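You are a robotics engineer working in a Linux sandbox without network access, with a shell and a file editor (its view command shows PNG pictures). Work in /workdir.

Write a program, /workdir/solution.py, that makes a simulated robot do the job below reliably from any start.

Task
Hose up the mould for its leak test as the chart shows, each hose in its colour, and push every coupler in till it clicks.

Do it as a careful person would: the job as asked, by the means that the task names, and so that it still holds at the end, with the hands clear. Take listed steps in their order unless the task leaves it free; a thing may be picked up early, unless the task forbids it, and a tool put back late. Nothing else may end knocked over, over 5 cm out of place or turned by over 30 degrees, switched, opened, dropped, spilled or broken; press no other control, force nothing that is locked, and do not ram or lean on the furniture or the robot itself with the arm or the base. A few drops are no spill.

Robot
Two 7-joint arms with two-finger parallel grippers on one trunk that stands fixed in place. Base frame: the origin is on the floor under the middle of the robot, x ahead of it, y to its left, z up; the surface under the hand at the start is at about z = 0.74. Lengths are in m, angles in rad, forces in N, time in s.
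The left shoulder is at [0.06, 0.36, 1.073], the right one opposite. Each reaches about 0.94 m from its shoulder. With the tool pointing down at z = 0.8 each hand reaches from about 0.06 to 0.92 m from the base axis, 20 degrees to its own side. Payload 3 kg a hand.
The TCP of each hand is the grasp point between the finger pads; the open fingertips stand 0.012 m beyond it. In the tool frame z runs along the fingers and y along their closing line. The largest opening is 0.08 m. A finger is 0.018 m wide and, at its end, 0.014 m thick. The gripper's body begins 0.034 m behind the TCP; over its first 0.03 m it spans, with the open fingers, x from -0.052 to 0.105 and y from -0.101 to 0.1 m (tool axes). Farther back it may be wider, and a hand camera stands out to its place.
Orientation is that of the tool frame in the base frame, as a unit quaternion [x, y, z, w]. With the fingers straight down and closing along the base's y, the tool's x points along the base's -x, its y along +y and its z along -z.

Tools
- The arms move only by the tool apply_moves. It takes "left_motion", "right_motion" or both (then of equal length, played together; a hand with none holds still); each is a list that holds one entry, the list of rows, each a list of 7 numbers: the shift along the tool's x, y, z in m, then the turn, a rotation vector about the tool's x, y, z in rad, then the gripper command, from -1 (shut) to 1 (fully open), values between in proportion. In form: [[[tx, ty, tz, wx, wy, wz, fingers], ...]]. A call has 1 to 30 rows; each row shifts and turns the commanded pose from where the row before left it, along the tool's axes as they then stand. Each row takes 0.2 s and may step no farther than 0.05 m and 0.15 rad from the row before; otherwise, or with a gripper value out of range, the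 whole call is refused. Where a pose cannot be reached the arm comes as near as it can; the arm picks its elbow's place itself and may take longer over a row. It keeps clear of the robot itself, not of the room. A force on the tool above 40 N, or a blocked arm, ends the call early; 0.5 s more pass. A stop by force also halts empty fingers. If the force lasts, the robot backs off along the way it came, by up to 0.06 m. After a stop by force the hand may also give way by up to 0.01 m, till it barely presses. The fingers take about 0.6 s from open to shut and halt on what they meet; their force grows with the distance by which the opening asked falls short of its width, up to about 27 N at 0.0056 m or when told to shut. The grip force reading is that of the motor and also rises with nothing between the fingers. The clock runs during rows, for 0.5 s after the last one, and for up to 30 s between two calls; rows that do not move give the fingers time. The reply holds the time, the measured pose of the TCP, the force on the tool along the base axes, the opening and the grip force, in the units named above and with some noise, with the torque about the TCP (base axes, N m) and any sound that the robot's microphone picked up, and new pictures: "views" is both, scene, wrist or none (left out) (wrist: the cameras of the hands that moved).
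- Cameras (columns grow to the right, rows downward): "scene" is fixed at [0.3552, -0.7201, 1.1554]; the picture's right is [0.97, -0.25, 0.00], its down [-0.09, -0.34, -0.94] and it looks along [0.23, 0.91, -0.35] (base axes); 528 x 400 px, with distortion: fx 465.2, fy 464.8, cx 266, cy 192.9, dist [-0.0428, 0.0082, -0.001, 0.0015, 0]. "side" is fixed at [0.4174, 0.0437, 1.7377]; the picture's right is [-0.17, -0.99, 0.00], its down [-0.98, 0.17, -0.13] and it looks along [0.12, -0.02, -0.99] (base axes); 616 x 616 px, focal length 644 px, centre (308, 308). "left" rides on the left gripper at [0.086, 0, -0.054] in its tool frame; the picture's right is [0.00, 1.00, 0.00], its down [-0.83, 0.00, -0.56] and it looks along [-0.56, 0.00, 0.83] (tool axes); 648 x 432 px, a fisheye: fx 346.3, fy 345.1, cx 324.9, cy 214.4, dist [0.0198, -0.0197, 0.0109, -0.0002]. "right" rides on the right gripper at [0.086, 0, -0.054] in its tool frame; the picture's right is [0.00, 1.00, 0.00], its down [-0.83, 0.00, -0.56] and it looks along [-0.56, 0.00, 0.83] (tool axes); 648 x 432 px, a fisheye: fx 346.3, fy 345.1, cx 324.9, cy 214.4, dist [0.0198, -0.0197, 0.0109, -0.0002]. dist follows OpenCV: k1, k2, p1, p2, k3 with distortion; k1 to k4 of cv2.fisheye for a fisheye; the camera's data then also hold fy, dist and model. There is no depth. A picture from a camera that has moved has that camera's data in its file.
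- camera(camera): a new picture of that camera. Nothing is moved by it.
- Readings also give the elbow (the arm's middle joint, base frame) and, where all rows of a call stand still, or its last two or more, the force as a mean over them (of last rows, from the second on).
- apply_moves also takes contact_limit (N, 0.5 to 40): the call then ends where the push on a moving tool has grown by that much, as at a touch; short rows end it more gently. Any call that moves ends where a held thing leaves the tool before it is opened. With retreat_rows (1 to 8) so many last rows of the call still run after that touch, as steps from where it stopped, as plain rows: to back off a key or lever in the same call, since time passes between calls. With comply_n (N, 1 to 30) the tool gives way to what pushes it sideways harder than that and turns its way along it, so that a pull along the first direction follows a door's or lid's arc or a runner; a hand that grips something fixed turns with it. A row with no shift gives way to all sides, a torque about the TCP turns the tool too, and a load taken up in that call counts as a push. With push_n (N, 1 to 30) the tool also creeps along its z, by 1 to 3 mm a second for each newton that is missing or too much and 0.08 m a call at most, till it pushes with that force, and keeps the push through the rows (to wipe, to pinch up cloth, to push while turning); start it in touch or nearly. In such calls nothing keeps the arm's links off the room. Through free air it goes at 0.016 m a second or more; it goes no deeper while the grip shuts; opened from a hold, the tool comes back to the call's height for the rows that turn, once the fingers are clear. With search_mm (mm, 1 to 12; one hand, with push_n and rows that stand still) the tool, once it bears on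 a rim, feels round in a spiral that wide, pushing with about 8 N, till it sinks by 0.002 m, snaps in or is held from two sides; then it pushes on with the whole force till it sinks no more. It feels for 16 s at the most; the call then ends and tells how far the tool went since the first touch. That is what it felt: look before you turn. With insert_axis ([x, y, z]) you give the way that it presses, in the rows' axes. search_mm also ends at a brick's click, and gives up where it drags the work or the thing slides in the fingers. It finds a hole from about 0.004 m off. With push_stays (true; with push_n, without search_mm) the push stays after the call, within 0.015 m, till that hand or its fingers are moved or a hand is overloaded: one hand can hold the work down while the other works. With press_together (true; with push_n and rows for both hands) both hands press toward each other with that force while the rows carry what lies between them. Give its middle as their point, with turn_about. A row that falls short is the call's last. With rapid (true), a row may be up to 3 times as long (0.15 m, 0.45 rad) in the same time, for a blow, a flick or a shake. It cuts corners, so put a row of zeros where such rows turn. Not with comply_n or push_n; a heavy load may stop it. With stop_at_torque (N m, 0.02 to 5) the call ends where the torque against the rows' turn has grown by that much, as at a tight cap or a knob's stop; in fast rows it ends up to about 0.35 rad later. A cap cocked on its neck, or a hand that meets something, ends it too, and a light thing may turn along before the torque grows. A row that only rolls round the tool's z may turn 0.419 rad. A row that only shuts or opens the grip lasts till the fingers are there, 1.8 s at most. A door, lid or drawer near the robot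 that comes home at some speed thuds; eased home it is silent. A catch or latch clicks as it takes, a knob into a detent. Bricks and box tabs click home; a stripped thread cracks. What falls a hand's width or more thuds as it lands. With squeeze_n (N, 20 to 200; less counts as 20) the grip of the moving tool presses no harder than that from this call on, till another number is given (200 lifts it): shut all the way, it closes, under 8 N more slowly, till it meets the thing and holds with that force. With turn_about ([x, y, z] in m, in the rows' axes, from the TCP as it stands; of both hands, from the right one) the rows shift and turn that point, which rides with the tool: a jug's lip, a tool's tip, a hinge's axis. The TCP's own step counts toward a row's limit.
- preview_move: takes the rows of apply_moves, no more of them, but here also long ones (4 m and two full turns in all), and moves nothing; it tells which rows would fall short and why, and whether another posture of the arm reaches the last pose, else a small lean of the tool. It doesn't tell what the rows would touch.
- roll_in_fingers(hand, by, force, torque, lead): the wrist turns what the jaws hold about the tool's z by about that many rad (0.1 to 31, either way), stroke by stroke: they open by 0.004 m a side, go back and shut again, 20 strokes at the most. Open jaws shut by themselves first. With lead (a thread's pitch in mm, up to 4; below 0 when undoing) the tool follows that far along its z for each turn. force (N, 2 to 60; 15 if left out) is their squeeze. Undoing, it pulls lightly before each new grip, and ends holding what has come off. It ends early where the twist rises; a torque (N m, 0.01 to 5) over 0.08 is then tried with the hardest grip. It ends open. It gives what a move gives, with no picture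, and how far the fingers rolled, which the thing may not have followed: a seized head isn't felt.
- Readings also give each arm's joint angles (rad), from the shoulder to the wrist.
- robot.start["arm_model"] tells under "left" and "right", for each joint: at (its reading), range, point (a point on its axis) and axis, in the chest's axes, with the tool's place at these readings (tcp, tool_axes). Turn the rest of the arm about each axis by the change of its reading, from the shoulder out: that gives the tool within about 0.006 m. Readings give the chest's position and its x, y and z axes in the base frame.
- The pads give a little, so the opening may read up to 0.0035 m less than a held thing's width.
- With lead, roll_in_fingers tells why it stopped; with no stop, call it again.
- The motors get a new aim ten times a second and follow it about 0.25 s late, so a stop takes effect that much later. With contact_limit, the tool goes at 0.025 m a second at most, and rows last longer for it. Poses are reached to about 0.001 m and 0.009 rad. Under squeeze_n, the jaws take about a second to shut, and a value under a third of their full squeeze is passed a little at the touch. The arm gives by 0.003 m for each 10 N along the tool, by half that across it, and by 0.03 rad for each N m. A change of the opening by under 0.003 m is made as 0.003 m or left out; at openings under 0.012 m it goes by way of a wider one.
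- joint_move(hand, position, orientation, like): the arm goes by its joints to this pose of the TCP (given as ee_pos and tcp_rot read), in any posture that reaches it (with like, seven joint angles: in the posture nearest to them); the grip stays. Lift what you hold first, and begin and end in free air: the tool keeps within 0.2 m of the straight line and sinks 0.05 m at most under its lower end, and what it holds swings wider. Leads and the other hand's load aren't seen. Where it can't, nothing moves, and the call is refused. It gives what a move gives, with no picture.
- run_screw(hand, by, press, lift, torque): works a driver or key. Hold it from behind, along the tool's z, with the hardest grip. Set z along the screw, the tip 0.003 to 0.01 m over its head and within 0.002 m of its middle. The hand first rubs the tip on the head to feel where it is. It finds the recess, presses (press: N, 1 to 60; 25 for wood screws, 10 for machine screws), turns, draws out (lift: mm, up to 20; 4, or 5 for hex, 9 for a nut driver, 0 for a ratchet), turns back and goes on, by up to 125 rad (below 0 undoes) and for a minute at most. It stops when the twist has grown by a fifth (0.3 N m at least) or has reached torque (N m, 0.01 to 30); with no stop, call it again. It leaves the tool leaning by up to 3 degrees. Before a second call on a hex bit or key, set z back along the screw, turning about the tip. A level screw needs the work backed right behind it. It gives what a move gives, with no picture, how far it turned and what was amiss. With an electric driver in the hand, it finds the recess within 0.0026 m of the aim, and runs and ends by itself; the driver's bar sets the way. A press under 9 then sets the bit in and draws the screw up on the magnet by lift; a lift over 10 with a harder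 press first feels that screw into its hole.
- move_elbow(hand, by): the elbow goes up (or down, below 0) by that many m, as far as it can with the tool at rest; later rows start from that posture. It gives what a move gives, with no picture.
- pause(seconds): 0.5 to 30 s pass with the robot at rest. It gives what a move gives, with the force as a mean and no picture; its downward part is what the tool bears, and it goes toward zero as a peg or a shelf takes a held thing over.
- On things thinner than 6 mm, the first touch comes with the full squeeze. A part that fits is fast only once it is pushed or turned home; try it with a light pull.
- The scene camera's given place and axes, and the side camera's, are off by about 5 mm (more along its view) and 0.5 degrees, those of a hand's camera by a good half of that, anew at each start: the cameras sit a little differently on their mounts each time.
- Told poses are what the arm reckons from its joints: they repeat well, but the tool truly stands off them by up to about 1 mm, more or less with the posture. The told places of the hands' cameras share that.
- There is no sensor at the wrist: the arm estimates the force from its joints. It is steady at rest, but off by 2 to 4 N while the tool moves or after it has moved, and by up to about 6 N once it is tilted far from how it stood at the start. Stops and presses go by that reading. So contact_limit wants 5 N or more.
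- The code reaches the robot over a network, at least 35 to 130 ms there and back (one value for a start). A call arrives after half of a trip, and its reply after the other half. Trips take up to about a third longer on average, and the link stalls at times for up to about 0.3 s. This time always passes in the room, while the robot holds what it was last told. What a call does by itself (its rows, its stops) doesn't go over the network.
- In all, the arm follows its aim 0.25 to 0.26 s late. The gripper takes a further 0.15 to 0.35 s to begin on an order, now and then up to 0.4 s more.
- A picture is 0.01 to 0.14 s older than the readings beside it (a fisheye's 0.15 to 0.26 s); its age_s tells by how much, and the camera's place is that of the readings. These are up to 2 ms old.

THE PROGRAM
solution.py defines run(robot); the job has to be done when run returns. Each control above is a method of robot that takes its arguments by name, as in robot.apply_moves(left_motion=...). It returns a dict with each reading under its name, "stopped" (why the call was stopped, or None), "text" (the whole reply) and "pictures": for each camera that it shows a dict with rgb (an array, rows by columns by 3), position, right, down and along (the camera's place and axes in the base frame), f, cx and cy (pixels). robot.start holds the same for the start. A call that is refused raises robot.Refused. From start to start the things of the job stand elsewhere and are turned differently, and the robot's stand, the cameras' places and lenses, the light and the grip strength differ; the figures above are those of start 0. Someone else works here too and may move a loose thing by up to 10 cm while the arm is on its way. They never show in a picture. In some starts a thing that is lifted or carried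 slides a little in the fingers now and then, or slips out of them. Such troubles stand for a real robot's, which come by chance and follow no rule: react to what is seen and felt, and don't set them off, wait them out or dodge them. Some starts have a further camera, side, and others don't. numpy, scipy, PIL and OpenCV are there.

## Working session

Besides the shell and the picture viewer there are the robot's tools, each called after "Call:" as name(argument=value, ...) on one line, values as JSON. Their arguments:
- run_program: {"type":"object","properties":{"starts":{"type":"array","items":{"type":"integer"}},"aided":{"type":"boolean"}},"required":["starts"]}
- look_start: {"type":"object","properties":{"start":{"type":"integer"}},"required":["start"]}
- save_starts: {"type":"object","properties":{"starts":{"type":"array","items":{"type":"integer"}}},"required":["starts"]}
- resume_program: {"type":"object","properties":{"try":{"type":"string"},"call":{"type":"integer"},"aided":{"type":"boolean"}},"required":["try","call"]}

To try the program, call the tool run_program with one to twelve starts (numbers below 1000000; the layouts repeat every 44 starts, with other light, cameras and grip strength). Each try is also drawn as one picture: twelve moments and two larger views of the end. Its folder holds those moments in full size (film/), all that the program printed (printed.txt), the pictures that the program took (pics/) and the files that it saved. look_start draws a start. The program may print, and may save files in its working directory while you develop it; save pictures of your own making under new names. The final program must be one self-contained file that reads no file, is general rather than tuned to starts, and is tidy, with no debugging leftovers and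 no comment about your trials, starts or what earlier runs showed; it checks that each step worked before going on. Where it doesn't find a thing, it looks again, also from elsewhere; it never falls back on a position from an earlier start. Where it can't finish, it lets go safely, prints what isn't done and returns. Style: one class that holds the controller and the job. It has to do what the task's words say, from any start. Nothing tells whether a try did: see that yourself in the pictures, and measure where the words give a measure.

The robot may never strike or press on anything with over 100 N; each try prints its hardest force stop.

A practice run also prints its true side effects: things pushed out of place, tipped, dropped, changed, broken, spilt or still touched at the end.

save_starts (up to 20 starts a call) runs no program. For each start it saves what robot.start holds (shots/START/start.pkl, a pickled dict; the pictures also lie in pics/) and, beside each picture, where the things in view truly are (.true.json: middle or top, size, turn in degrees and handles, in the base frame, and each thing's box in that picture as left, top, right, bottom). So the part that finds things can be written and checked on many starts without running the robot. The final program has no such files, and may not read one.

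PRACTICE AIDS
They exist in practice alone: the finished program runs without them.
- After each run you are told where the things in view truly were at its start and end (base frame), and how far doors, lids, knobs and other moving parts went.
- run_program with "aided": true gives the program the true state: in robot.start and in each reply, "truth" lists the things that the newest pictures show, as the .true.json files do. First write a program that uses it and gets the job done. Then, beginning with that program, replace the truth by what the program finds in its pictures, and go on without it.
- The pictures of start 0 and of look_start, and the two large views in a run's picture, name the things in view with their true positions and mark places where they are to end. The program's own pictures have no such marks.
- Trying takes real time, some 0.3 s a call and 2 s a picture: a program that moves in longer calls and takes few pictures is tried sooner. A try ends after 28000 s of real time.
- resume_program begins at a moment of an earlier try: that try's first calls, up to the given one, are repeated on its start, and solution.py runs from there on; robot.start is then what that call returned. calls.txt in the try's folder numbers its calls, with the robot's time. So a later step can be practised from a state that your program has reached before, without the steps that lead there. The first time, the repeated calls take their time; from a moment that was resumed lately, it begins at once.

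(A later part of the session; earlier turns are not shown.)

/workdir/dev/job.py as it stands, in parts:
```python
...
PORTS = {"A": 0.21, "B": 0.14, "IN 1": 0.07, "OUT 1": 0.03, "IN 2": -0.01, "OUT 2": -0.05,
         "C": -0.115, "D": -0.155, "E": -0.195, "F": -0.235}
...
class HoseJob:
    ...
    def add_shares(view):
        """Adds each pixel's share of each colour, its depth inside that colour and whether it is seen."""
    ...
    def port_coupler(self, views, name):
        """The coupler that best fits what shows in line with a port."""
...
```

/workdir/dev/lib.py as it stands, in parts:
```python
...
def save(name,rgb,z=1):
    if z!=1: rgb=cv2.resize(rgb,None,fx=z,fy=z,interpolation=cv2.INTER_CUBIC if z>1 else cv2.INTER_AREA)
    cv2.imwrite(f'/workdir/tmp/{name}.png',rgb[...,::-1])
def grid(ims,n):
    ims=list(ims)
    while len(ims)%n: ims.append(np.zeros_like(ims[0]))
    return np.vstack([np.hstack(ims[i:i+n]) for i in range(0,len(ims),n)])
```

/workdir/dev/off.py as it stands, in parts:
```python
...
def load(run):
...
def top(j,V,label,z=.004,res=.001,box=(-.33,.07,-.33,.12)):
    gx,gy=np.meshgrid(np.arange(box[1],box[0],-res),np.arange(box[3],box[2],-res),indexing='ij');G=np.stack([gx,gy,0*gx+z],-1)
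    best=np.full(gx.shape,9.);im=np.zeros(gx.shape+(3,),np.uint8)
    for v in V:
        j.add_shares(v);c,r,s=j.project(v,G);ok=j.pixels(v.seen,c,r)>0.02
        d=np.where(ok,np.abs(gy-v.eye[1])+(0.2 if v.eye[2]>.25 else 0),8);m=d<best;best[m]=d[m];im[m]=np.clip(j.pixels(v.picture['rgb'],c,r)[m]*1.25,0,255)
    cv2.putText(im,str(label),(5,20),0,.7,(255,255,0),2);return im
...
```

Call:
run_program(starts=[50083,50084,50085,50086,50087,50088,50089,50090,50091,50092,50093])

```text
start 50083: the program ran to its end; ended at 737 s after 300 calls; force stops 0; side effects: none; picture: runs/045_start50083/film.png
truly, at the start (base frame, m): blue hose middle [0.524, -0.067, 0.744]; blue coupler middle [0.635, -0.059, 0.748], turned -97.0 degrees; blue coupler middle [0.631, -0.101, 0.748], turned -97.0 degrees; blue hose middle [0.515, 0.03, 0.744]; blue coupler middle [0.625, 0.044, 0.748], turned -94.0 degrees; blue coupler middle [0.622, 0.002, 0.748], turned -94.0 degrees; red hose middle [0.577, 0.136, 0.744]; red coupler middle [0.685, 0.159, 0.748], turned -89.0 degrees; red coupler middle [0.686, 0.116, 0.748], turned -89.0 degrees; red hose middle [0.586, -0.163, 0.744]; red coupler middle [0.694, -0.19, 0.748], turned -115.0 degrees; red coupler middle [0.676, -0.228, 0.748], turned -115.0 degrees; black hose middle [0.598, -0.368, 0.744]; black coupler middle [0.693, -0.338, 0.748], turned -85.0 degrees; black coupler middle [0.697, -0.38, 0.748], turned -84.0 degrees; return spring middle [0.605, 0.285, 0.75], turned -90.0 degrees
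truly, at the end (base frame, m): blue hose middle [0.621, -0.163, 0.77]; blue coupler middle [0.728, -0.11, 0.782], turned -90.0 degrees; blue coupler middle [0.728, -0.215, 0.782], turned -90.0 degrees; blue hose middle [0.624, 0.04, 0.765]; blue coupler middle [0.728, 0.11, 0.782], turned -89.0 degrees; blue coupler middle [0.728, -0.03, 0.782], turned -90.0 degrees; red hose middle [0.621, -0.015, 0.769]; red coupler middle [0.728, 0.04, 0.781], turned -90.0 degrees; red coupler middle [0.728, -0.07, 0.782], turned -90.0 degrees; red hose middle [0.629, -0.243, 0.77]; red coupler middle [0.728, -0.15, 0.782], turned -89.0 degrees; red coupler middle [0.728, -0.334, 0.782], turned -91.0 degrees; black hose middle [0.632, -0.274, 0.767]; black coupler middle [0.728, -0.255, 0.782], turned -90.0 degrees; black coupler middle [0.728, -0.295, 0.782], turned -90.0 degrees; sprue bush middle [0.598, 0.445, 0.759], turned -90.0 degrees

start 50084: the program ran to its end; ended at 927 s after 393 calls; force stops 0; side effects: none; picture: runs/045_start50084/film.png
truly, at the start (base frame, m): blue hose middle [0.628, -0.115, 0.744]; blue coupler middle [0.739, -0.107, 0.748], turned -97.0 degrees; blue coupler middle [0.734, -0.148, 0.748], turned -97.0 degrees; blue hose middle [0.611, -0.023, 0.744]; blue coupler middle [0.714, 0.019, 0.748], turned -79.0 degrees; blue coupler middle [0.722, -0.022, 0.748], turned -79.0 degrees; red hose middle [0.655, 0.216, 0.744]; red coupler middle [0.759, 0.177, 0.748], turned -121.0 degrees; red coupler middle [0.737, 0.141, 0.748], turned -121.0 degrees; red hose middle [0.621, -0.221, 0.744]; red coupler middle [0.728, -0.191, 0.748], turned -85.0 degrees; red coupler middle [0.732, -0.233, 0.748], turned -85.0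 degrees; black hose middle [0.584, -0.294, 0.744]; black coupler middle [0.684, -0.287, 0.748], turned -98.0 degrees; black coupler middle [0.678, -0.328, 0.748], turned -98.0 degrees; locating ring middle [0.575, 0.28, 0.745], turned -90.0 degrees
truly, at the end (base frame, m): blue hose middle [0.671, -0.163, 0.77]; blue coupler middle [0.778, -0.11, 0.782], turned -90.0 degrees; blue coupler middle [0.778, -0.215, 0.782], turned -90.0 degrees; blue hose middle [0.674, 0.041, 0.767]; blue coupler middle [0.778, 0.11, 0.782], turned -90.0 degrees; blue coupler middle [0.778, -0.03, 0.782], turned -90.0 degrees; red hose middle [0.671, -0.015, 0.769]; red coupler middle [0.778, 0.04, 0.781], turned -90.0 degrees; red coupler middle [0.778, -0.07, 0.781], turned -90.0 degrees; red hose middle [0.678, -0.243, 0.77]; red coupler middle [0.778, -0.15, 0.782], turned -89.0 degrees; red coupler middle [0.778, -0.334, 0.782], turned -92.0 degrees; black hose middle [0.682, -0.274, 0.767]; black coupler middle [0.778, -0.255, 0.782], turned -90.0 degrees; black coupler middle [0.778, -0.295, 0.782], turned -90.0 degrees; sprue bush middle [0.648, 0.445, 0.759], turned -90.0 degrees

start 50085: the program ran to its end; ended at 1101 s after 439 calls; force stops 0; side effects: none; picture: runs/045_start50085/film.png
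truly, at the start (base frame, m): blue hose middle [0.63, 0.126, 0.748]; blue coupler middle [0.73, 0.083, 0.749], turned -123.0 degrees; blue coupler middle [0.721, 0.06, 0.748], turned -117.0 degrees; blue hose middle [0.608, 0.151, 0.754]; blue coupler middle [0.683, 0.226, 0.749], turned 143.0 degrees; blue coupler middle [0.7, 0.209, 0.748], turned 115.0 degrees; red hose middle [0.64, 0.401, 0.744]; red coupler middle [0.744, 0.363, 0.748], turned -121.0 degrees; red coupler middle [0.722, 0.327, 0.748], turned -121.0 degrees; red hose middle [0.634, -0.009, 0.744]; red coupler middle [0.741, 0.017, 0.748], turned -87.0 degrees; red coupler middle [0.744, -0.025, 0.748], turned -87.0 degrees; black hose middle [0.638, -0.126, 0.744]; black coupler middle [0.721, -0.071, 0.748], turned -69.0 degrees; black coupler middle [0.737, -0.11, 0.748], turned -69.0 degrees; locating ring middle [0.575, 0.48, 0.745], turned -90.0 degrees
truly, at the end (base frame, m): blue hose middle [0.671, 0.036, 0.771]; blue coupler middle [0.778, 0.09, 0.782], turned -90.0 degrees; blue coupler middle [0.778, -0.015, 0.782], turned -90.0 degrees; blue hose middle [0.673, 0.238, 0.778]; blue coupler middle [0.778, 0.17, 0.782], turned 90.0 degrees; blue coupler middle [0.777, 0.31, 0.781], turned 91.0 degrees; red hose middle [0.671, 0.185, 0.774]; red coupler middle [0.778, 0.24, 0.782], turned -90.0 degrees; red coupler middle [0.778, 0.13, 0.782], turned -90.0 degrees; red hose middle [0.679, -0.043, 0.77]; red coupler middle [0.778, 0.05, 0.782], turned -89.0 degrees; red coupler middle [0.778, -0.135, 0.782], turned -91.0 degrees; black hose middle [0.682, -0.074, 0.767]; black coupler middle [0.778, -0.055, 0.782], turned -90.0 degrees; black coupler middle [0.778, -0.095, 0.782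], turned -90.0 degrees; guide bush middle [0.72, 0.48, 0.753], turned -90.0 degrees

start 50086: the program ran to its end; ended at 680 s after 294 calls; force stops 0; side effects: none; picture: runs/045_start50086/film.png
truly, at the start (base frame, m): blue hose middle [0.488, 0.057, 0.744]; blue coupler middle [0.597, 0.031, 0.748], turned -114.0 degrees; blue coupler middle [0.58, -0.007, 0.748], turned -114.0 degrees; blue hose middle [0.506, 0.132, 0.744]; blue coupler middle [0.616, 0.149, 0.748], turned -92.0 degrees; blue coupler middle [0.615, 0.107, 0.748], turned -92.0 degrees; red hose middle [0.487, 0.268, 0.744]; red coupler middle [0.598, 0.262, 0.748], turned -104.0 degrees; red coupler middle [0.588, 0.221, 0.748], turned -104.0 degrees; red hose middle [0.507, -0.13, 0.744]; red coupler middle [0.617, -0.116, 0.748], turned -94.0 degrees; red coupler middle [0.614, -0.158, 0.748], turned -94.0 degrees; black hose middle [0.46, -0.249, 0.744]; black coupler middle [0.533, -0.185, 0.748], turned -61.0 degrees; black coupler middle [0.551, -0.207, 0.748], turned -55.0 degrees; guide bush middle [0.62, 0.38, 0.753], turned -90.0 degrees
truly, at the end (base frame, m): blue hose middle [0.571, -0.064, 0.771]; blue coupler middle [0.678, -0.01, 0.781], turned -90.0 degrees; blue coupler middle [0.678, -0.115, 0.782], turned -90.0 degrees; blue hose middle [0.574, 0.14, 0.767]; blue coupler middle [0.678, 0.21, 0.782], turned -89.0 degrees; blue coupler middle [0.678, 0.07, 0.782], turned -90.0 degrees; red hose middle [0.571, 0.085, 0.769]; red coupler middle [0.678, 0.14, 0.782], turned -90.0 degrees; red coupler middle [0.678, 0.03, 0.782], turned -90.0 degrees; red hose middle [0.578, -0.142, 0.771]; red coupler middle [0.678, -0.05, 0.782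], turned -89.0 degrees; red coupler middle [0.678, -0.234, 0.782], turned -92.0 degrees; black hose middle [0.582, -0.173, 0.768]; black coupler middle [0.678, -0.155, 0.782], turned -90.0 degrees; black coupler middle [0.678, -0.195, 0.782], turned -90.0 degrees; guide bush middle [0.62, 0.44, 0.753], turned -90.0 degrees

start 50087: the program ran to its end; ended at 776 s after 320 calls; force stops 0; side effects: none; picture: runs/045_start50087/film.png
truly, at the start (base frame, m): blue hose middle [0.576, -0.005, 0.744]; blue coupler middle [0.687, 0.003, 0.748], turned -97.0 degrees; blue coupler middle [0.682, -0.039, 0.748], turned -97.0 degrees; blue hose middle [0.566, 0.05, 0.749]; blue coupler middle [0.672, 0.067, 0.748], turned 105.0 degrees; blue coupler middle [0.671, 0.037, 0.749], turned 76.0 degrees; red hose middle [0.613, 0.163, 0.744]; red coupler middle [0.714, 0.213, 0.748], turned -73.0 degrees; red coupler middle [0.72, 0.176, 0.748], turned -71.0 degrees; red hose middle [0.619, -0.098, 0.744]; red coupler middle [0.73, -0.097, 0.748], turned -100.0 degrees; red coupler middle [0.722, -0.138, 0.748], turned -100.0 degrees; black hose middle [0.621, -0.234, 0.744]; black coupler middle [0.719, -0.214, 0.748], turned -90.0 degrees; black coupler middle [0.719, -0.256, 0.748], turned -90.0 degrees; locating ring middle [0.575, 0.38, 0.745], turned -90.0 degrees
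truly, at the end (base frame, m): blue hose middle [0.671, -0.064, 0.771]; blue coupler middle [0.778, -0.01, 0.782], turned -89.0 degrees; blue coupler middle [0.778, -0.115, 0.782], turned -90.0 degrees; blue hose middle [0.674, 0.14, 0.773]; blue coupler middle [0.778, 0.07, 0.782], turned 90.0 degrees; blue coupler middle [0.778, 0.21, 0.782], turned 91.0 degrees; red hose middle [0.671, 0.085, 0.772]; red coupler middle [0.778, 0.14, 0.782], turned -90.0 degrees; red coupler middle [0.778, 0.03, 0.782], turned -90.0 degrees; red hose middle [0.679, -0.142, 0.77]; red coupler middle [0.778, -0.05, 0.782], turned -90.0 degrees; red coupler middle [0.778, -0.234, 0.782], turned -91.0 degrees; black hose middle [0.682, -0.173, 0.767]; black coupler middle [0.778, -0.155, 0.782], turned -90.0 degrees; black coupler middle [0.778, -0.195, 0.782], turned -90.0 degrees; guide bush middle [0.72, 0.44, 0.753], turned -90.0 degrees

start 50088: the program ran to its end; ended at 789 s after 325 calls; force stops 0; side effects: none; picture: runs/045_start50088/film.png
truly, at the start (base frame, m): blue hose middle [0.501, -0.019, 0.744]; blue coupler middle [0.6, 0.031, 0.748], turned -74.0 degrees; blue coupler middle [0.612, -0.009, 0.748], turned -74.0 degrees; blue hose middle [0.515, 0.075, 0.744]; blue coupler middle [0.615, 0.123, 0.748], turned -75.0 degrees; blue coupler middle [0.626, 0.082, 0.748], turned -75.0 degrees; red hose middle [0.507, 0.288, 0.744]; red coupler middle [0.612, 0.251, 0.748], turned -120.0 degrees; red coupler middle [0.591, 0.214, 0.748], turned -120.0 degrees; red hose middle [0.506, -0.164, 0.744]; red coupler middle [0.592, -0.094, 0.748], turned -62.0 degrees; red coupler middle [0.612, -0.131, 0.748], turned -62.0 degrees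; black hose middle [0.487, -0.26, 0.744]; black coupler middle [0.558, -0.19, 0.748], turned -58.0 degrees; black coupler middle [0.581, -0.226, 0.748], turned -58.0 degrees; return spring middle [0.555, 0.385, 0.75], turned -90.0 degrees
truly, at the end (base frame, m): blue hose middle [0.571, -0.063, 0.771]; blue coupler middle [0.678, -0.01, 0.782], turned -90.0 degrees; blue coupler middle [0.678, -0.115, 0.782], turned -90.0 degrees; blue hose middle [0.574, 0.141, 0.767]; blue coupler middle [0.678, 0.21, 0.782], turned -90.0 degrees; blue coupler middle [0.678, 0.07, 0.782], turned -90.0 degrees; red hose middle [0.571, 0.085, 0.77]; red coupler middle [0.678, 0.14, 0.782], turned -90.0 degrees; red coupler middle [0.678, 0.03, 0.782], turned -90.0 degrees; red hose middle [0.579, -0.143, 0.77]; red coupler middle [0.678, -0.05, 0.782], turned -89.0 degrees; red coupler middle [0.678, -0.234, 0.782], turned -91.0 degrees; black hose middle [0.582, -0.174, 0.768]; black coupler middle [0.678, -0.155, 0.782], turned -90.0 degrees; black coupler middle [0.678, -0.195, 0.782], turned -90.0 degrees; guide bush middle [0.62, 0.44, 0.753], turned -90.0 degrees

start 50089: the program ran to its end; ended at 953 s after 394 calls; force stops 0; side effects: none; picture: runs/045_start50089/film.png
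truly, at the start (base frame, m): blue hose middle [0.458, 0.01, 0.744]; blue coupler middle [0.569, 0.019, 0.748], turned -96.0 degrees; blue coupler middle [0.564, -0.023, 0.748], turned -96.0 degrees; blue hose middle [0.432, 0.13, 0.744]; blue coupler middle [0.538, 0.164, 0.748], turned -83.0 degrees; blue coupler middle [0.543, 0.123, 0.748], turned -83.0 degrees; red hose middle [0.444, 0.262, 0.744]; red coupler middle [0.555, 0.26, 0.748], turned -102.0 degrees; red coupler middle [0.546, 0.219, 0.748], turned -101.0 degrees; red hose middle [0.467, -0.133, 0.744]; red coupler middle [0.572, -0.095, 0.748], turned -81.0 degrees; red coupler middle [0.578, -0.137, 0.748], turned -81.0 degrees; black hose middle [0.448, -0.254, 0.744]; black coupler middle [0.542, -0.221, 0.748], turned -83.0 degrees; black coupler middle [0.547, -0.263, 0.748], turned -83.0 degrees; return spring middle [0.505, 0.385, 0.75], turned -90.0 degrees
truly, at the end (base frame, m): blue hose middle [0.521, -0.066, 0.783]; blue coupler middle [0.628, -0.01, 0.782], turned -90.0 degrees; blue coupler middle [0.628, -0.115, 0.782], turned -90.0 degrees; blue hose middle [0.524, 0.141, 0.768]; blue coupler middle [0.628, 0.21, 0.782], turned -89.0 degrees; blue coupler middle [0.628, 0.07, 0.782], turned -91.0 degrees; red hose middle [0.521, 0.085, 0.77]; red coupler middle [0.628, 0.14, 0.782], turned -90.0 degrees; red coupler middle [0.628, 0.03, 0.782], turned -90.0 degrees; red hose middle [0.529, -0.145, 0.778]; red coupler middle [0.628, -0.05, 0.782], turned -89.0 degrees; red coupler middle [0.628, -0.234, 0.782], turned -91.0 degrees; black hose middle [0.531, -0.174, 0.771]; black coupler middle [0.628, -0.155, 0.782], turned -90.0 degrees; black coupler middle [0.628, -0.195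, 0.782], turned -90.0 degrees; knurled nut middle [0.638, 0.44, 0.748], turned 90.0 degrees

start 50090: the program ran to its end; ended at 762 s after 322 calls; force stops 0; side effects: none; picture: runs/045_start50090/film.png
truly, at the start (base frame, m): blue hose middle [0.586, -0.013, 0.744]; blue coupler middle [0.695, 0.008, 0.748], turned -90.0 degrees; blue coupler middle [0.695, -0.034, 0.748], turned -90.0 degrees; blue hose middle [0.516, 0.104, 0.749]; blue coupler middle [0.623, 0.086, 0.748], turned 87.0 degrees; blue coupler middle [0.611, 0.055, 0.749], turned 56.0 degrees; red hose middle [0.525, 0.22, 0.744]; red coupler middle [0.636, 0.232, 0.748], turned -94.0 degrees; red coupler middle [0.632, 0.192, 0.748], turned -94.0 degrees; red hose middle [0.573, -0.095, 0.744]; red coupler middle [0.682, -0.117, 0.748], turned -112.0 degrees; red coupler middle [0.666, -0.156, 0.748], turned -112.0 degrees; black hose middle [0.581, -0.211, 0.744]; black coupler middle [0.68, -0.201, 0.748], turned -97.0 degrees; black coupler middle [0.676, -0.243, 0.748], turned -97.0 degrees; locating ring middle [0.525, 0.38, 0.745], turned -90.0 degrees
truly, at the end (base frame, m): blue hose middle [0.621, -0.064, 0.769]; blue coupler middle [0.728, -0.01, 0.782], turned -90.0 degrees; blue coupler middle [0.728, -0.115, 0.782], turned -90.0 degrees; blue hose middle [0.624, 0.14, 0.773]; blue coupler middle [0.728, 0.07, 0.782], turned 90.0 degrees; blue coupler middle [0.728, 0.21, 0.782], turned 91.0 degrees; red hose middle [0.621, 0.084, 0.773]; red coupler middle [0.728, 0.14, 0.782], turned -89.0 degrees; red coupler middle [0.728, 0.03, 0.782], turned -90.0 degrees; red hose middle [0.628, -0.143, 0.77]; red coupler middle [0.728, -0.051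, 0.782], turned -89.0 degrees; red coupler middle [0.728, -0.235, 0.782], turned -91.0 degrees; black hose middle [0.632, -0.174, 0.768]; black coupler middle [0.728, -0.155, 0.782], turned -90.0 degrees; black coupler middle [0.728, -0.195, 0.782], turned -90.0 degrees; guide bush middle [0.67, 0.44, 0.753], turned -90.0 degrees

start 50091: the program ran to its end; ended at 745 s after 304 calls; force stops 0; side effects: none; picture: runs/045_start50091/film.png
truly, at the start (base frame, m): blue hose middle [0.451, 0.066, 0.744]; blue coupler middle [0.562, 0.075, 0.748], turned -96.0 degrees; blue coupler middle [0.558, 0.034, 0.748], turned -96.0 degrees; blue hose middle [0.454, 0.176, 0.747]; blue coupler middle [0.56, 0.146, 0.748], turned -115.0 degrees; blue coupler middle [0.551, 0.123, 0.748], turned -109.0 degrees; red hose middle [0.411, 0.21, 0.747]; red coupler middle [0.504, 0.267, 0.748], turned -70.0 degrees; red coupler middle [0.516, 0.244, 0.748], turned -63.0 degrees; red hose middle [0.475, -0.076, 0.744]; red coupler middle [0.57, -0.018, 0.748], turned -70.0 degrees; red coupler middle [0.585, -0.058, 0.748], turned -70.0 degrees; black hose middle [0.489, -0.187, 0.744]; black coupler middle [0.583, -0.151, 0.748], turned -81.0 degrees; black coupler middle [0.589, -0.193, 0.748], turned -81.0 degrees; locating ring middle [0.425, 0.43, 0.745], turned -90.0 degrees
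truly, at the end (base frame, m): blue hose middle [0.521, -0.013, 0.771]; blue coupler middle [0.628, 0.04, 0.782], turned -90.0 degrees; blue coupler middle [0.628, -0.065, 0.782], turned -90.0 degrees; blue hose middle [0.524, 0.19, 0.767]; blue coupler middle [0.628, 0.26, 0.782], turned -90.0 degrees; blue coupler middle [0.628, 0.12, 0.782], turned -90.0 degrees; red hose middle [0.521, 0.135, 0.77]; red coupler middle [0.628, 0.19, 0.782], turned -90.0 degrees; red coupler middle [0.628, 0.08, 0.782], turned -90.0 degrees; red hose middle [0.528, -0.092, 0.77]; red coupler middle [0.628, 0.0, 0.782], turned -89.0 degrees; red coupler middle [0.627, -0.184, 0.782], turned -92.0 degrees; black hose middle [0.532, -0.123, 0.767]; black coupler middle [0.628, -0.105, 0.782], turned -90.0 degrees; black coupler middle [0.628, -0.145, 0.782], turned -90.0 degrees; knurled nut middle [0.638, 0.425, 0.748], turned 90.0 degrees

start 50092: the program ran to its end; ended at 870 s after 346 calls; force stops 0; side effects: none; picture: runs/045_start50092/film.png
truly, at the start (base frame, m): blue hose middle [0.607, 0.1, 0.747]; blue coupler middle [0.714, 0.076, 0.748], turned -112.0 degrees; blue coupler middle [0.705, 0.052, 0.748], turned -106.0 degrees; blue hose middle [0.653, 0.1, 0.751]; blue coupler middle [0.747, 0.155, 0.748], turned 127.0 degrees; blue coupler middle [0.755, 0.129, 0.75], turned 98.0 degrees; red hose middle [0.575, 0.312, 0.744]; red coupler middle [0.686, 0.313, 0.748], turned -101.0 degrees; red coupler middle [0.678, 0.272, 0.748], turned -101.0 degrees; red hose middle [0.571, -0.052, 0.744]; red coupler middle [0.674, -0.009, 0.748], turned -78.0 degrees; red coupler middle [0.682, -0.051, 0.748], turned -78.0 degrees; black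 hose middle [0.577, -0.194, 0.744]; black coupler middle [0.654, -0.13, 0.748], turned -62.0 degrees; black coupler middle [0.673, -0.168, 0.748], turned -62.0 degrees; locating ring middle [0.575, 0.43, 0.745], turned -90.0 degrees
truly, at the end (base frame, m): blue hose middle [0.671, -0.013, 0.769]; blue coupler middle [0.778, 0.04, 0.782], turned -90.0 degrees; blue coupler middle [0.778, -0.065, 0.782], turned -90.0 degrees; blue hose middle [0.674, 0.19, 0.772]; blue coupler middle [0.778, 0.121, 0.782], turned 89.0 degrees; blue coupler middle [0.778, 0.26, 0.782], turned 91.0 degrees; red hose middle [0.671, 0.135, 0.771]; red coupler middle [0.778, 0.19, 0.781], turned -90.0 degrees; red coupler middle [0.778, 0.08, 0.782], turned -90.0 degrees; red hose middle [0.679, -0.093, 0.77]; red coupler middle [0.778, 0.0, 0.782], turned -89.0 degrees; red coupler middle [0.778, -0.184, 0.782], turned -91.0 degrees; black hose middle [0.682, -0.124, 0.767]; black coupler middle [0.778, -0.105, 0.782], turned -90.0 degrees; black coupler middle [0.778, -0.145, 0.782], turned -90.0 degrees; guide bush middle [0.72, 0.43, 0.753], turned -90.0 degrees

start 50093: the program ran to its end; ended at 645 s after 278 calls; force stops 0; side effects: none; picture: runs/045_start50093/film.png
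truly, at the start (base frame, m): blue hose middle [0.559, -0.071, 0.744]; blue coupler middle [0.671, -0.064, 0.748], turned -97.0 degrees; blue coupler middle [0.666, -0.105, 0.748], turned -97.0 degrees; blue hose middle [0.574, 0.061, 0.744]; blue coupler middle [0.687, 0.073, 0.748], turned -95.0 degrees; blue coupler middle [0.678, 0.018, 0.748], turned -100.0 degrees; red hose middle [0.559, 0.113, 0.754]; red coupler middle [0.629, 0.19, 0.748], turned 147.0 degrees; red coupler middle [0.648, 0.177, 0.749], turned 117.0 degrees; red hose middle [0.552, -0.171, 0.744]; red coupler middle [0.662, -0.163, 0.748], turned -96.0 degrees; red coupler middle [0.658, -0.204, 0.748], turned -96.0 degrees; black hose middle [0.554, -0.337, 0.744]; black coupler middle [0.644, -0.294, 0.748], turned -76.0 degrees; black coupler middle [0.654, -0.335, 0.748], turned -76.0 degrees; return spring middle [0.605, 0.285, 0.75], turned -90.0 degrees
truly, at the end (base frame, m): blue hose middle [0.621, -0.164, 0.773]; blue coupler middle [0.728, -0.11, 0.782], turned -90.0 degrees; blue coupler middle [0.728, -0.215, 0.782], turned -90.0 degrees; blue hose middle [0.624, 0.04, 0.768]; blue coupler middle [0.728, 0.11, 0.782], turned -89.0 degrees; blue coupler middle [0.728, -0.03, 0.782], turned -90.0 degrees; red hose middle [0.621, -0.015, 0.777]; red coupler middle [0.728, -0.07, 0.782], turned 90.0 degrees; red coupler middle [0.728, 0.04, 0.782], turned 90.0 degrees; red hose middle [0.628, -0.242, 0.773]; red coupler middle [0.728, -0.15, 0.782], turned -89.0 degrees; red coupler middle [0.728, -0.334, 0.782], turned -91.0 degrees; black hose middle [0.631, -0.274, 0.77]; black coupler middle [0.728, -0.255, 0.782], turned -90.0 degrees; black coupler middle [0.728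, -0.295, 0.782], turned -90.0 degrees; sprue bush middle [0.598, 0.445, 0.759], turned -90.0 degrees
```

```bash
cd /workdir && cat runs/04[2-5]_*/printed.txt | wc -c && cmp solution.py tmp/final_042.py && echo same; ls runs/045_start50085 ; ls runs/045_start50085/pics | head -8; cat dev/off.py; sed -n 40,75p runs/045_start50085/calls.txt
```

```text
0
same
calls.txt
film
film.png
pics
printed.txt
solution.py
000_left.json
000_left.png
000_right.json
000_right.png
000_scene.json
000_scene.png
000_side.json
000_side.png
from rec import *
from rec import _R
import sys,re
def load(run):
    d=glob.glob('/workdir/runs/'+run)[0]
    F=[f for f in sorted(glob.glob(d+'/pics/*.json')) if re.search(r'_(left|right).json',f) and '/000_' not in f]
    j=HoseJob(_R)
    def view(f):
        h='left' if 'left' in f.split('/')[-1] else 'right'; p=json.load(open(f)); p['rgb']=cv2.imread(f[:-4]+'png')[...,::-1].copy(); p.setdefault('f',p.get('fx'))
        j.reading[h+'_grip_width']=.08
        v=j.view(h,{'pictures':{h:p}}); v.call=int(f.split('/')[-1][:3]); return v
    j.frame=dict.fromkeys(HANDS,j.rough_rig([view(f) for f in F[:2]]))
    for h,k in (('left',2),('right',9)):
        j.fit_rig(h,[view(f) for f in F[k:k+2]]); j.fit_rig(h,[view(f) for f in F[k:k+7]])
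    groups=[[]];last=None
    for f in F[16:]:
        p=json.load(open(f)); h='left' if 'left' in f.split('/')[-1] else 'right'
        if p['position'][2]<.74+.2: continue
        if h=='left' and last=='right': groups.append([])
        groups[-1].append(f); last=h
    return j,view,groups
def top(j,V,label,z=.004,res=.001,box=(-.33,.07,-.33,.12)):
    gx,gy=np.meshgrid(np.arange(box[1],box[0],-res),np.arange(box[3],box[2],-res),indexing='ij');G=np.stack([gx,gy,0*gx+z],-1)
    best=np.full(gx.shape,9.);im=np.zeros(gx.shape+(3,),np.uint8)
    for v in V:
        j.add_shares(v);c,r,s=j.project(v,G);ok=j.pixels(v.seen,c,r)>0.02
        d=np.where(ok,np.abs(gy-v.eye[1])+(0.2 if v.eye[2]>.25 else 0),8);m=d<best;best[m]=d[m];im[m]=np.clip(j.pixels(v.picture['rgb'],c,r)[m]*1.25,0,255)
    cv2.putText(im,str(label),(5,20),0,.7,(255,255,0),2);return im
def _c(c): return '%s%s(%.0f,%.0f,%.0f y%.0f)' % (c.colour[:3], '@' + c.port if c.port else '', *(c.middle * 1e3), np.degrees(c.yaw))
if __name__=='__main__':
    j,view,groups=load(sys.argv[1]); ims=[]
    for c in map(int,sys.argv[2:]):
        V=[view(f) for f in groups[c-1]]; ims.append(top(j,V,'%d call %d'%(c,V[0].call)))
    save('a',grid(ims,3),.95)
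40 93.7 s apply_moves
41 95.6 s apply_moves
42 97.4 s apply_moves
43 99.3 s apply_moves
44 101.2 s apply_moves
45 103.6 s apply_moves
46 106.0 s apply_moves
47 107.9 s apply_moves
48 109.8 s apply_moves
49 113.4 s apply_moves
50 120.4 s apply_moves
51 124.6 s apply_moves
52 125.8 s apply_moves
53 132.5 s apply_moves
54 135.3 s apply_moves
55 136.6 s apply_moves
56 140.6 s apply_moves
57 141.8 s apply_moves
58 143.2 s apply_moves
59 145.9 s apply_moves
60 147.3 s apply_moves
61 149.2 s apply_moves
62 151.1 s apply_moves
63 152.9 s apply_moves
64 154.8 s apply_moves
65 157.3 s apply_moves
66 160.5 s apply_moves
67 162.3 s apply_moves
68 164.3 s apply_moves
69 167.2 s apply_moves
70 174.9 s apply_moves
71 179.0 s apply_moves
72 180.4 s apply_moves
73 187.1 s apply_moves
74 189.5 s apply_moves
75 190.8 s apply_moves
```

View /workdir/runs/045_start50085/film.png

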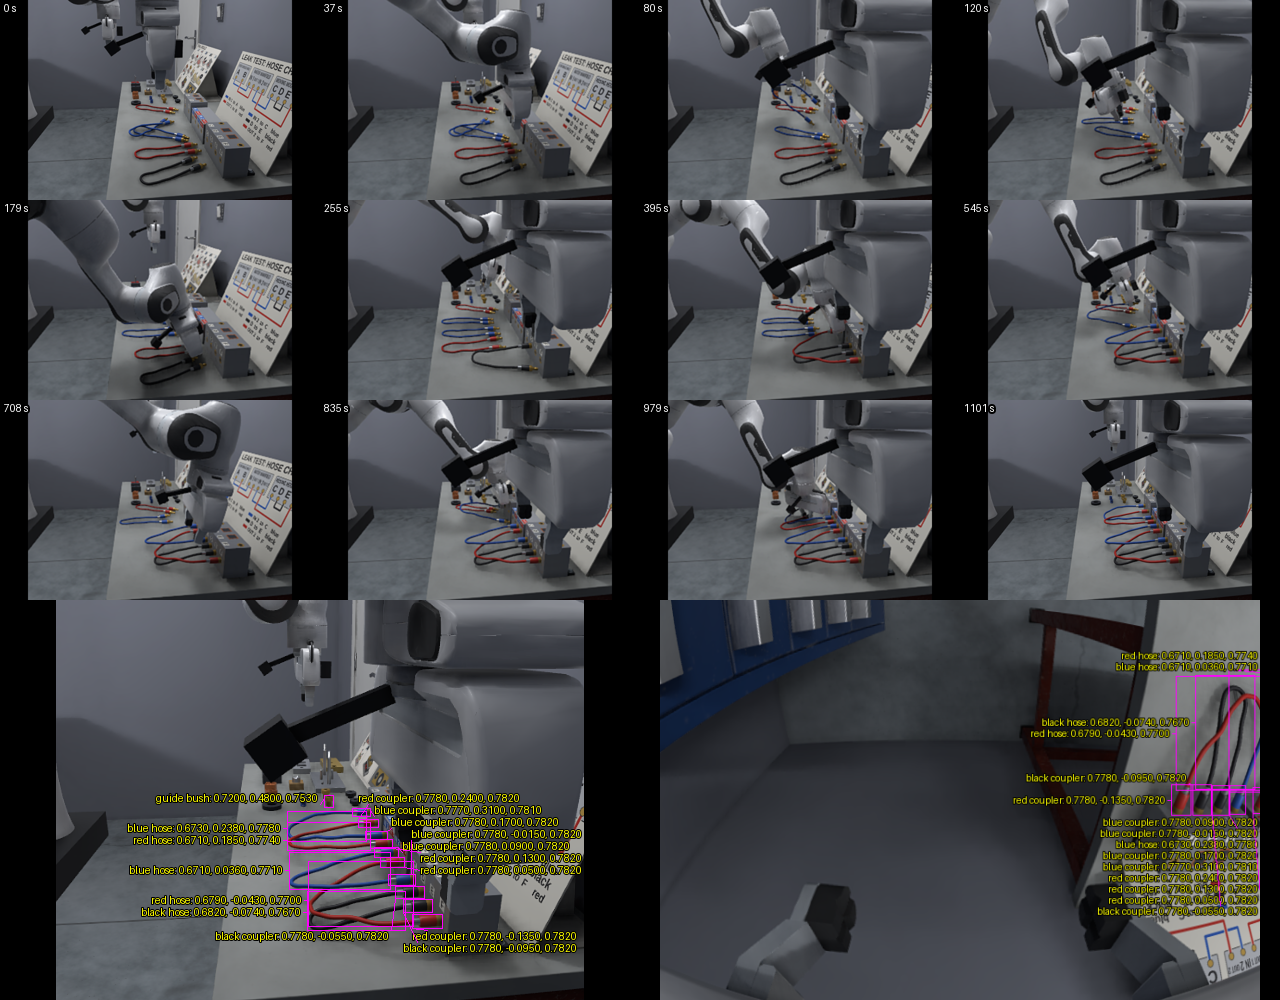

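```bash
cd /workdir/dev && nproc && cat > cnt.py <<'EOF'
from off import *
from multiprocessing import Pool
def one(d):
    cv2.setNumThreads(1)
    j,view,groups=load(d.split('/')[-1]); seq=[]
    for g in groups:
        V=[j.add_shares(view(f)) for f in g]
        seq.append(sum(j.port_coupler(V,n).score>0.3 for n in PORTS))
    first=next(i for i,s in enumerate(seq) if s>0)
    return d[-5:], first-1, len(seq)-first-10, ''.join('%x'%s for s in seq)
if __name__=='__main__':
    with Pool(4) as p:
        R=p.map(one,sorted(glob.glob('/workdir/runs/04[2-5]_*')))
    for r in R: print(*r)
    print('tries with extra cycles after first plug:',sum(r[2]>0 for r in R))
EOF
OMP_NUM_THREADS=1 timeout 560 python3 cnt.py
```

```text
2
50061 4 0 00000123456789a
50062 6 1 00000001234567889a
50063 4 0 00000123456789a
50064 4 2 0000012344456789a
50065 4 0 00000123456789a
50066 3 0 0000123456789a
50067 5 0 000000123456789a
50068 3 0 0000123456789a
50069 4 1 000001234567889a
50070 5 0 000000123456789a
50071 5 0 000000123456789a
50094 2 0 000123456789a
50095 11 0 000000000000123456789a
50096 4 0 00000123456789a
50097 4 0 00000123456789a
50098 4 0 00000123456789a
50099 3 0 0000123456789a
50100 5 0 000000123456789a
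50101 3 0 0000123456789a
50102 2 0 000123456789a
50103 3 0 0000123456789a
50104 4 0 00000123456789a
50072 2 0 000123456789a
50073 3 0 0000123456789a
50074 4 0 00000123456789a
50075 3 0 0000123456789a
50076 3 0 0000123456789a
50077 4 0 00000123456789a
50078 3 0 0000123456789a
50079 5 0 000000123456789a
50080 3 0 0000123456789a
50081 3 1 00001234567889a
50082 8 1 0000000001123456789a
50083 2 1 0001234556789a
50084 4 4 000001233345678889a
50085 3 4 00001234566667899a
50086 2 0 000123456789a
50087 4 0 00000123456789a
50088 4 0 00000123456789a
50089 4 3 00000122334566789a
50090 4 0 00000123456789a
50091 2 1 0001234566789a
50092 3 2 000012344567889a
50093 1 1 001223456789a
tries with extra cycles after first plug: 12
```

```bash
cd /workdir/dev && cat > cnt2.py <<'EOF'
from off import *
ims=[]
for run,cs,box in (('045_start50085',(10,11,12,13),(-.30,.05,-.05,.33)),('045_start50084',(8,9,10,11),(-.30,.05,-.30,.08)),('042_start50064',(9,10,11,12),(-.30,.05,-.26,.12))):
    j,view,groups=load(run)
    for c in cs:
        V=[view(f) for f in groups[c-1]]; ims.append(top(j,V,'%s c%d call %d'%(run[-5:],c,V[0].call),box=box)[:350,:380])
save('a',grid(ims,4),.9)
EOF
python3 cnt2.py
```

```text
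(no output)
```

View /workdir/tmp/a.png

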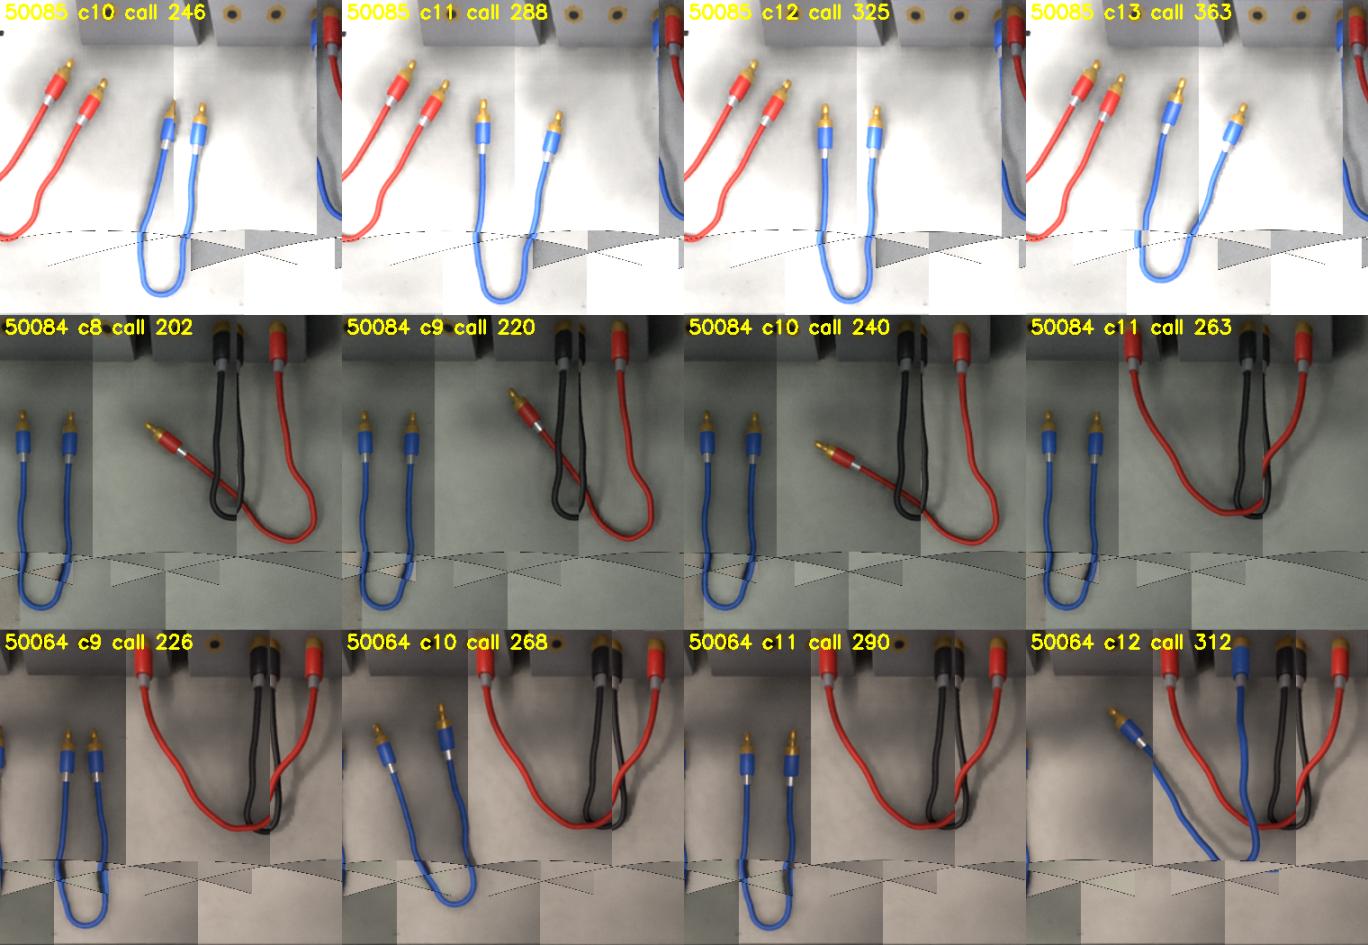

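```bash
cd /workdir && cat dev/build.py && ls dev && cat dev/x10.py && cat dev/res.py && sed -n 240,290p runs/045_start50085/calls.txt | tr '\n' ';' | sed 's/ s apply_moves//g'
```

```text
import glob,sys
src=''.join(open(f).read() for f in sorted(glob.glob('/workdir/src/*.py')))
open('/workdir/dev/job.py','w').write(src)
if len(sys.argv)>1:
    extra=''.join('\n\n'+open(f'/workdir/dev/{n}.py').read() for n in sys.argv[1:] if n!='final')
    open('/workdir/solution.py','w').write(src+extra)
ba.py
base.py
build.py
cache.py
chart.py
cnt.py
cnt2.py
cross.py
crossview.py
e1.py
e10.py
e11.py
e12.py
e13.py
e2.py
e3.py
e4.py
e5.py
e6.py
e7.py
e8.py
e9.py
ed.py
ins.py
job.py
lay.py
lib.py
m1.py
m2.py
mkres.py
moved.py
off.py
old.py
origins.pkl
rec.py
res.py
rig.py
rigs.pkl
spy.py
sum.py
t1.py
t2.py
t3.py
t4.py
t5.py
t6.py
t_cal.py
t_port.py
t_see.py
t_wide.py
top.py
x1.py
x10.py
x2.py
x3.py
x4.py
x5.py
x9.py
def run(robot):
    job = resumed(robot)
    class Enough(Exception): pass
    plug = job.plug
    def stop(g, port, hose, first):
        if port == 'F': raise Enough
        plug(g, port, hose, first)
    job.plug = stop
    try: job.work()
    except Enough: pass
    log('END', 't=%.0f' % job.reading['t'], 'cycles', job.cycle, [h.first for h in job.undone])
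def resumed(robot):
    job = Spy(_Count(robot))
    job.frame['left'] = np.array([0.7398771431573167, 0.10049187296109231, 0.7391390258630923]), np.array([[0.9999890133931575, -0.004687546582721902, 1.1875146196974708e-07], [0.004687546582780877, 0.9999890121348914, -5.01649094509691e-05], [1.1640019272474233e-07, 5.016491496184143e-05, 0.9999999987417338]]); job.mount['left'] = np.array([4.435373219835302e-05, 0.0011588431084675998, -0.0006570837333124375, 0.005270289562149186, 0.001948070727006418, -0.0032958017571680354])
    job.frame['right'] = np.array([0.738198057440298, 0.09985790413459934, 0.7414818207274481]), np.array([[0.999993196352149, -0.0036888001142196063, -1.7691040410702003e-06], [0.0036888001292731593, 0.9999927445432303, 0.0009505864001827511], [-1.7374320161574276e-06, -0.0009505864585988477, 0.9999995481910811]]); job.mount['right'] = np.array([-0.0012045326684331785, 0.0018622114724919372, 0.0007011193329983051, -0.0050353939602890176, -0.0011474550027785458, -0.0008518663336691104])
    return job
240 607.0;241 609.8;242 612.5;243 614.4;244 616.3;245 618.1;246 620.0;247 622.4;248 625.6;249 627.5;250 629.3;251 632.2;252 637.4;253 641.6;254 642.9;255 647.1;256 649.6;257 651.3;258 657.6;259 659.4;260 661.3;261 663.1;262 665.0;263 666.8;264 668.7;265 670.5;266 672.3;267 674.2;268 675.0;269 676.9;270 683.5;271 685.4;272 686.6;273 689.6;274 690.9;275 692.3;276 694.3;277 695.8;278 697.6;279 699.5;280 701.4;281 703.2;282 705.7;283 708.1;284 710.0;285 711.8;286 715.6;287 721.4;288 725.6;289 726.8;290 731.0;
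```

```bash
cd /workdir && cat dev/mkres.py && cat dev/spy.py && ls runs/045_start50085/pics | grep json | awk -F_ '$1>=235 && $1<=300' | tr '\n' ' '; sed -n 195,240p runs/045_start50085/calls.txt | tr '\n' ';' | sed 's/ s apply_moves//g'
```

```text
import sys,glob
from rec import *
def prelude(run):
    R=records(glob.glob('/workdir/runs/'+run)[0]);out='def resumed(robot):\n    job = Spy(_Count(robot))\n'
    for h in HANDS:
        x=[r for r in R if r['hand']==h and r['tag']=='survey'][0]
        out+=f'    job.frame[{h!r}] = np.array({x["frame"][0].tolist()}), np.array({x["frame"][1].tolist()}); job.mount[{h!r}] = np.array({x["mount"].tolist()})\n'
    open('/workdir/dev/res.py','w').write(out+'    return job\n')
prelude(sys.argv[1])
import pickle, time, traceback
np.set_printoptions(precision=1, suppress=True, linewidth=170)
_LOG = open('log.txt', 'w'); _REC = open('views.pkl', 'wb')
def log(*a): print(*a, file=_LOG, flush=True)
def _c(c): return '%s%s(%.0f,%.0f,%.0f y%.0f p%.0f s%.2f)' % (c.colour[:3], '@' + c.port if c.port else '', *(c.middle * 1e3), np.degrees(c.yaw), np.degrees(c.pose[4]), c.score)
def _g(g): return 'cost %.2f' % g.cost + ('' if g.cost == np.inf else ' %s %s b%.0f at%s yaw%.0f tilt%.0f open%.0f slant%.0f' % (g.hand[0], _c(g.coupler), g.behind * 1e3, g.place * 1e3, np.degrees(np.arctan2(-g.tool[0, 1], g.tool[1, 1])), np.degrees(np.arccos(-g.tool[2, 2])), g.opening * 1e3, g.slant[1] * 1e3))
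class _Count:
    def __init__(self, robot): self.r = robot; self.start = robot.start; self.n = 0; self.Refused = robot.Refused
    def __getattr__(self, k):
        def f(**kw): self.n += 1; return getattr(self.r, k)(**kw)
        return f
class Spy(HoseJob):
    calls = 0; tag = 'cal'; truth = None; cycle = 0
    def send(self, hand, rows, **options):
        probe = 'truth' in self.robot.start and self.tag in ('insert', 'push_home', 'take') and options.get('views', 'none') == 'none'
        if probe: options['views'] = 'both'
        r = super().send(hand, rows, **options); self.calls += 1
        self.before = r[hand + '_joint angles']
        stop = r['stopped'] and ('TOUCH' if 'as was asked' in r['stopped'] else 'FORCE40' if 'passed its limit' in r['stopped'] else 'SANK' if 'sank' in r['stopped'] else 'STOP:' + r['stopped'][:130])
        if self.tag not in ('cal', 'survey', 'park') or stop or r.get('heard'):
            log('   ', self.calls, 't=%.0f' % r['t'], self.tag, hand[0], self.pose(hand)[0] * 1e3, 'F', self.force(hand), 'w%.1f' % (self.width(hand) * 1e3), stop or '', r.get('heard') or '', self.probe(hand, r) if probe else '')
        if False and 'snap' not in (r.get('heard') or ''): log('      ', r['stopped'], '|', r['text'][-260:].replace('\n', ' '))
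        return r
    def probe(self, hand, r):
        o = np.round(self.frame[hand][0] / [.01, .05, .01]) * [.01, .05, .01]; o[0] = .64 + .05 * round((o[0] - .64) / .05); o[2] = .74
        p, tool = self.base_pose(hand); C = [t for t in r.get('truth') or [] if 'coupler' in t['name'] and np.linalg.norm(t['centre'] - p) < .03]
        if not C: return 'TRUE none'
        t = min(C, key=lambda t: np.linalg.norm(t['centre'] - p)); u = heading(np.radians(t['yaw'] + 90), np.radians(90 - t['tilt'])); u = u * np.sign(u[0])
        tip = t['centre'] + TIP * u - o; name = min(PORTS, key=lambda n: abs(PORTS[n] - tip[1]))
        return 'TRUE tip%s yaw%.1f pit%.1f inhand%s' % ((tip - [0, PORTS[name], PORT_HEIGHT]) * 1e3, np.degrees(np.arctan2(u[1], u[0])), np.degrees(np.arcsin(u[2])), (t['centre'] - p) @ tool * 1e3)
    def view(self, hand, reply):
        v = super().view(hand, reply)
        p = {k: x for k, x in v.picture.items() if k != 'rgb'}
        pickle.dump(dict(call=self.calls, cycle=self.cycle, tag=self.tag, hand=hand, picture=p, frame=self.frame[hand], mount=self.mount[hand], reading={k: x for k, x in self.reading.items() if k.startswith(hand)}, truth=reply.get('truth')), _REC); _REC.flush()
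        return v
    def park(self, hand):
        old = self.tag; self.tag = 'park'; n = self.robot.n; c = self.calls; super().park(hand); self.tag = old
        if self.robot.n - n > self.calls - c: log('JOINT', hand, np.round(self.before, 2).tolist(), '->', np.round(self.reading[hand + '_joint angles'], 2).tolist(), self.reading['stopped'], self.pose(hand)[0] * 1e3)
        self.calls = self.robot.n
    def fit_rig(self, hand, views):
        n = super().fit_rig(hand, views); log('RIG', hand, len(views), n, self.frame[hand][0] * 1e3, self.mount[hand] * 1e3); return n
    def survey(self, askew=0):
        self.cycle += 1; self.tag = 'survey'; S = super().survey(askew); done = set(); out = []
        for c in sorted(S, key=lambda c: c.middle[1]):
            if id(c) in done: continue
            done |= {id(c), id(c.mate)}
            if c.port and c.mate and c.mate.port: out.append('%s=%s[%.0f %.0f s%.2f %.2f m%.2f]' % (c.port, c.mate.port, c.middle[0] * 1e3, c.mate.middle[0] * 1e3, c.score, c.mate.score, 0))
            else: out.append(_c(c) + ('~' + _c(c.mate) + 'm%.2f' % 0 if c.mate else '~NONE'))
        log('SURVEY', self.cycle, 'call', self.calls, 't=%.0f' % self.reading['t'], len(S), ' | '.join(out)); return S
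    def plan_grasp(self, *a, **k):
        g = super().plan_grasp(*a, **k); log('  plan', _g(g), _c(a[1]) if g.cost == np.inf else ''); return g
    def plan_lift(self, *a, **k):
        g = super().plan_lift(*a, **k)
        if g: log('  lift', _g(g), 'burden %.2f goal %.0f' % (g.burden, g.goal * 1e3))
        return g
    def still_there(self, view, grasp):
        ok = super().still_there(view, grasp)
        if grasp.behind < .018:
            c = grasp.coupler; f = self.fit_coupler([view], c.pose, c.colour, (0.003, 0.002, 0.0, 0.05, 0.0)); log('  there', ok, (f.middle - c.middle) @ turn(c.yaw * Z) * 1e3, '%.2f' % f.score)
        return ok
def _wrap(name, loud):
    def f(self, *a, **k):
        old = self.tag; self.tag = name
        if loud: log('ACT', self.cycle, name, _g(a[0]), a[1] * 1e3 if name == 'drag' else a[1] if len(a) > 1 else '')
        r = getattr(HoseJob, name)(self, *a, **k); self.tag = old
        if r is False: log('  FAILED', name)
        return r
    setattr(Spy, name, f)
for _n in ('plug', 'lay_out', 'drag', 'press'): _wrap(_n, True)
for _n in ('take', 'swing', 'put_down', 'insert', 'push_home', 'let_go'): _wrap(_n, False)
def run(robot):
    job = Spy(_Count(robot))
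    try: job.run(); left = job.undone
    except Exception: log('CRASH', traceback.format_exc()); raise
    log('END', 't=%.0f' % job.reading['t'], 'cycles', job.cycle, [h.first for h in left], ' '.join('%s%s:%d' % (k[0][0], k[1], n) for k, n in job.tries.items() if n > (k[0] in ('first', 'second'))))
246_left.json 247_left.json 248_left.json 249_left.json 251_left.json 253_right.json 254_right.json 255_right.json 257_left.json 288_left.json 289_left.json 290_left.json 291_left.json 292_left.json 294_right.json 295_right.json 296_right.json 298_left.json 195 491.4;196 493.0;197 496.6;198 498.3;199 502.3;200 503.3;201 504.8;202 507.4;203 508.9 s joint_move;204 510.4;205 512.2;206 514.1;207 516.0;208 517.8;209 520.3;210 522.7;211 524.6;212 526.4;213 530.0;214 535.3;215 539.5;216 540.6;217 544.8;218 547.3;219 549.0;220 566.2;221 568.1;222 569.9;223 571.8;224 573.6;225 575.5;226 577.3;227 579.1;228 581.0;229 582.8;230 584.7;231 586.5;232 588.4;233 589.2;234 591.5;235 598.1;236 600.0;237 601.2;238 604.3;239 605.6;240 607.0;
```

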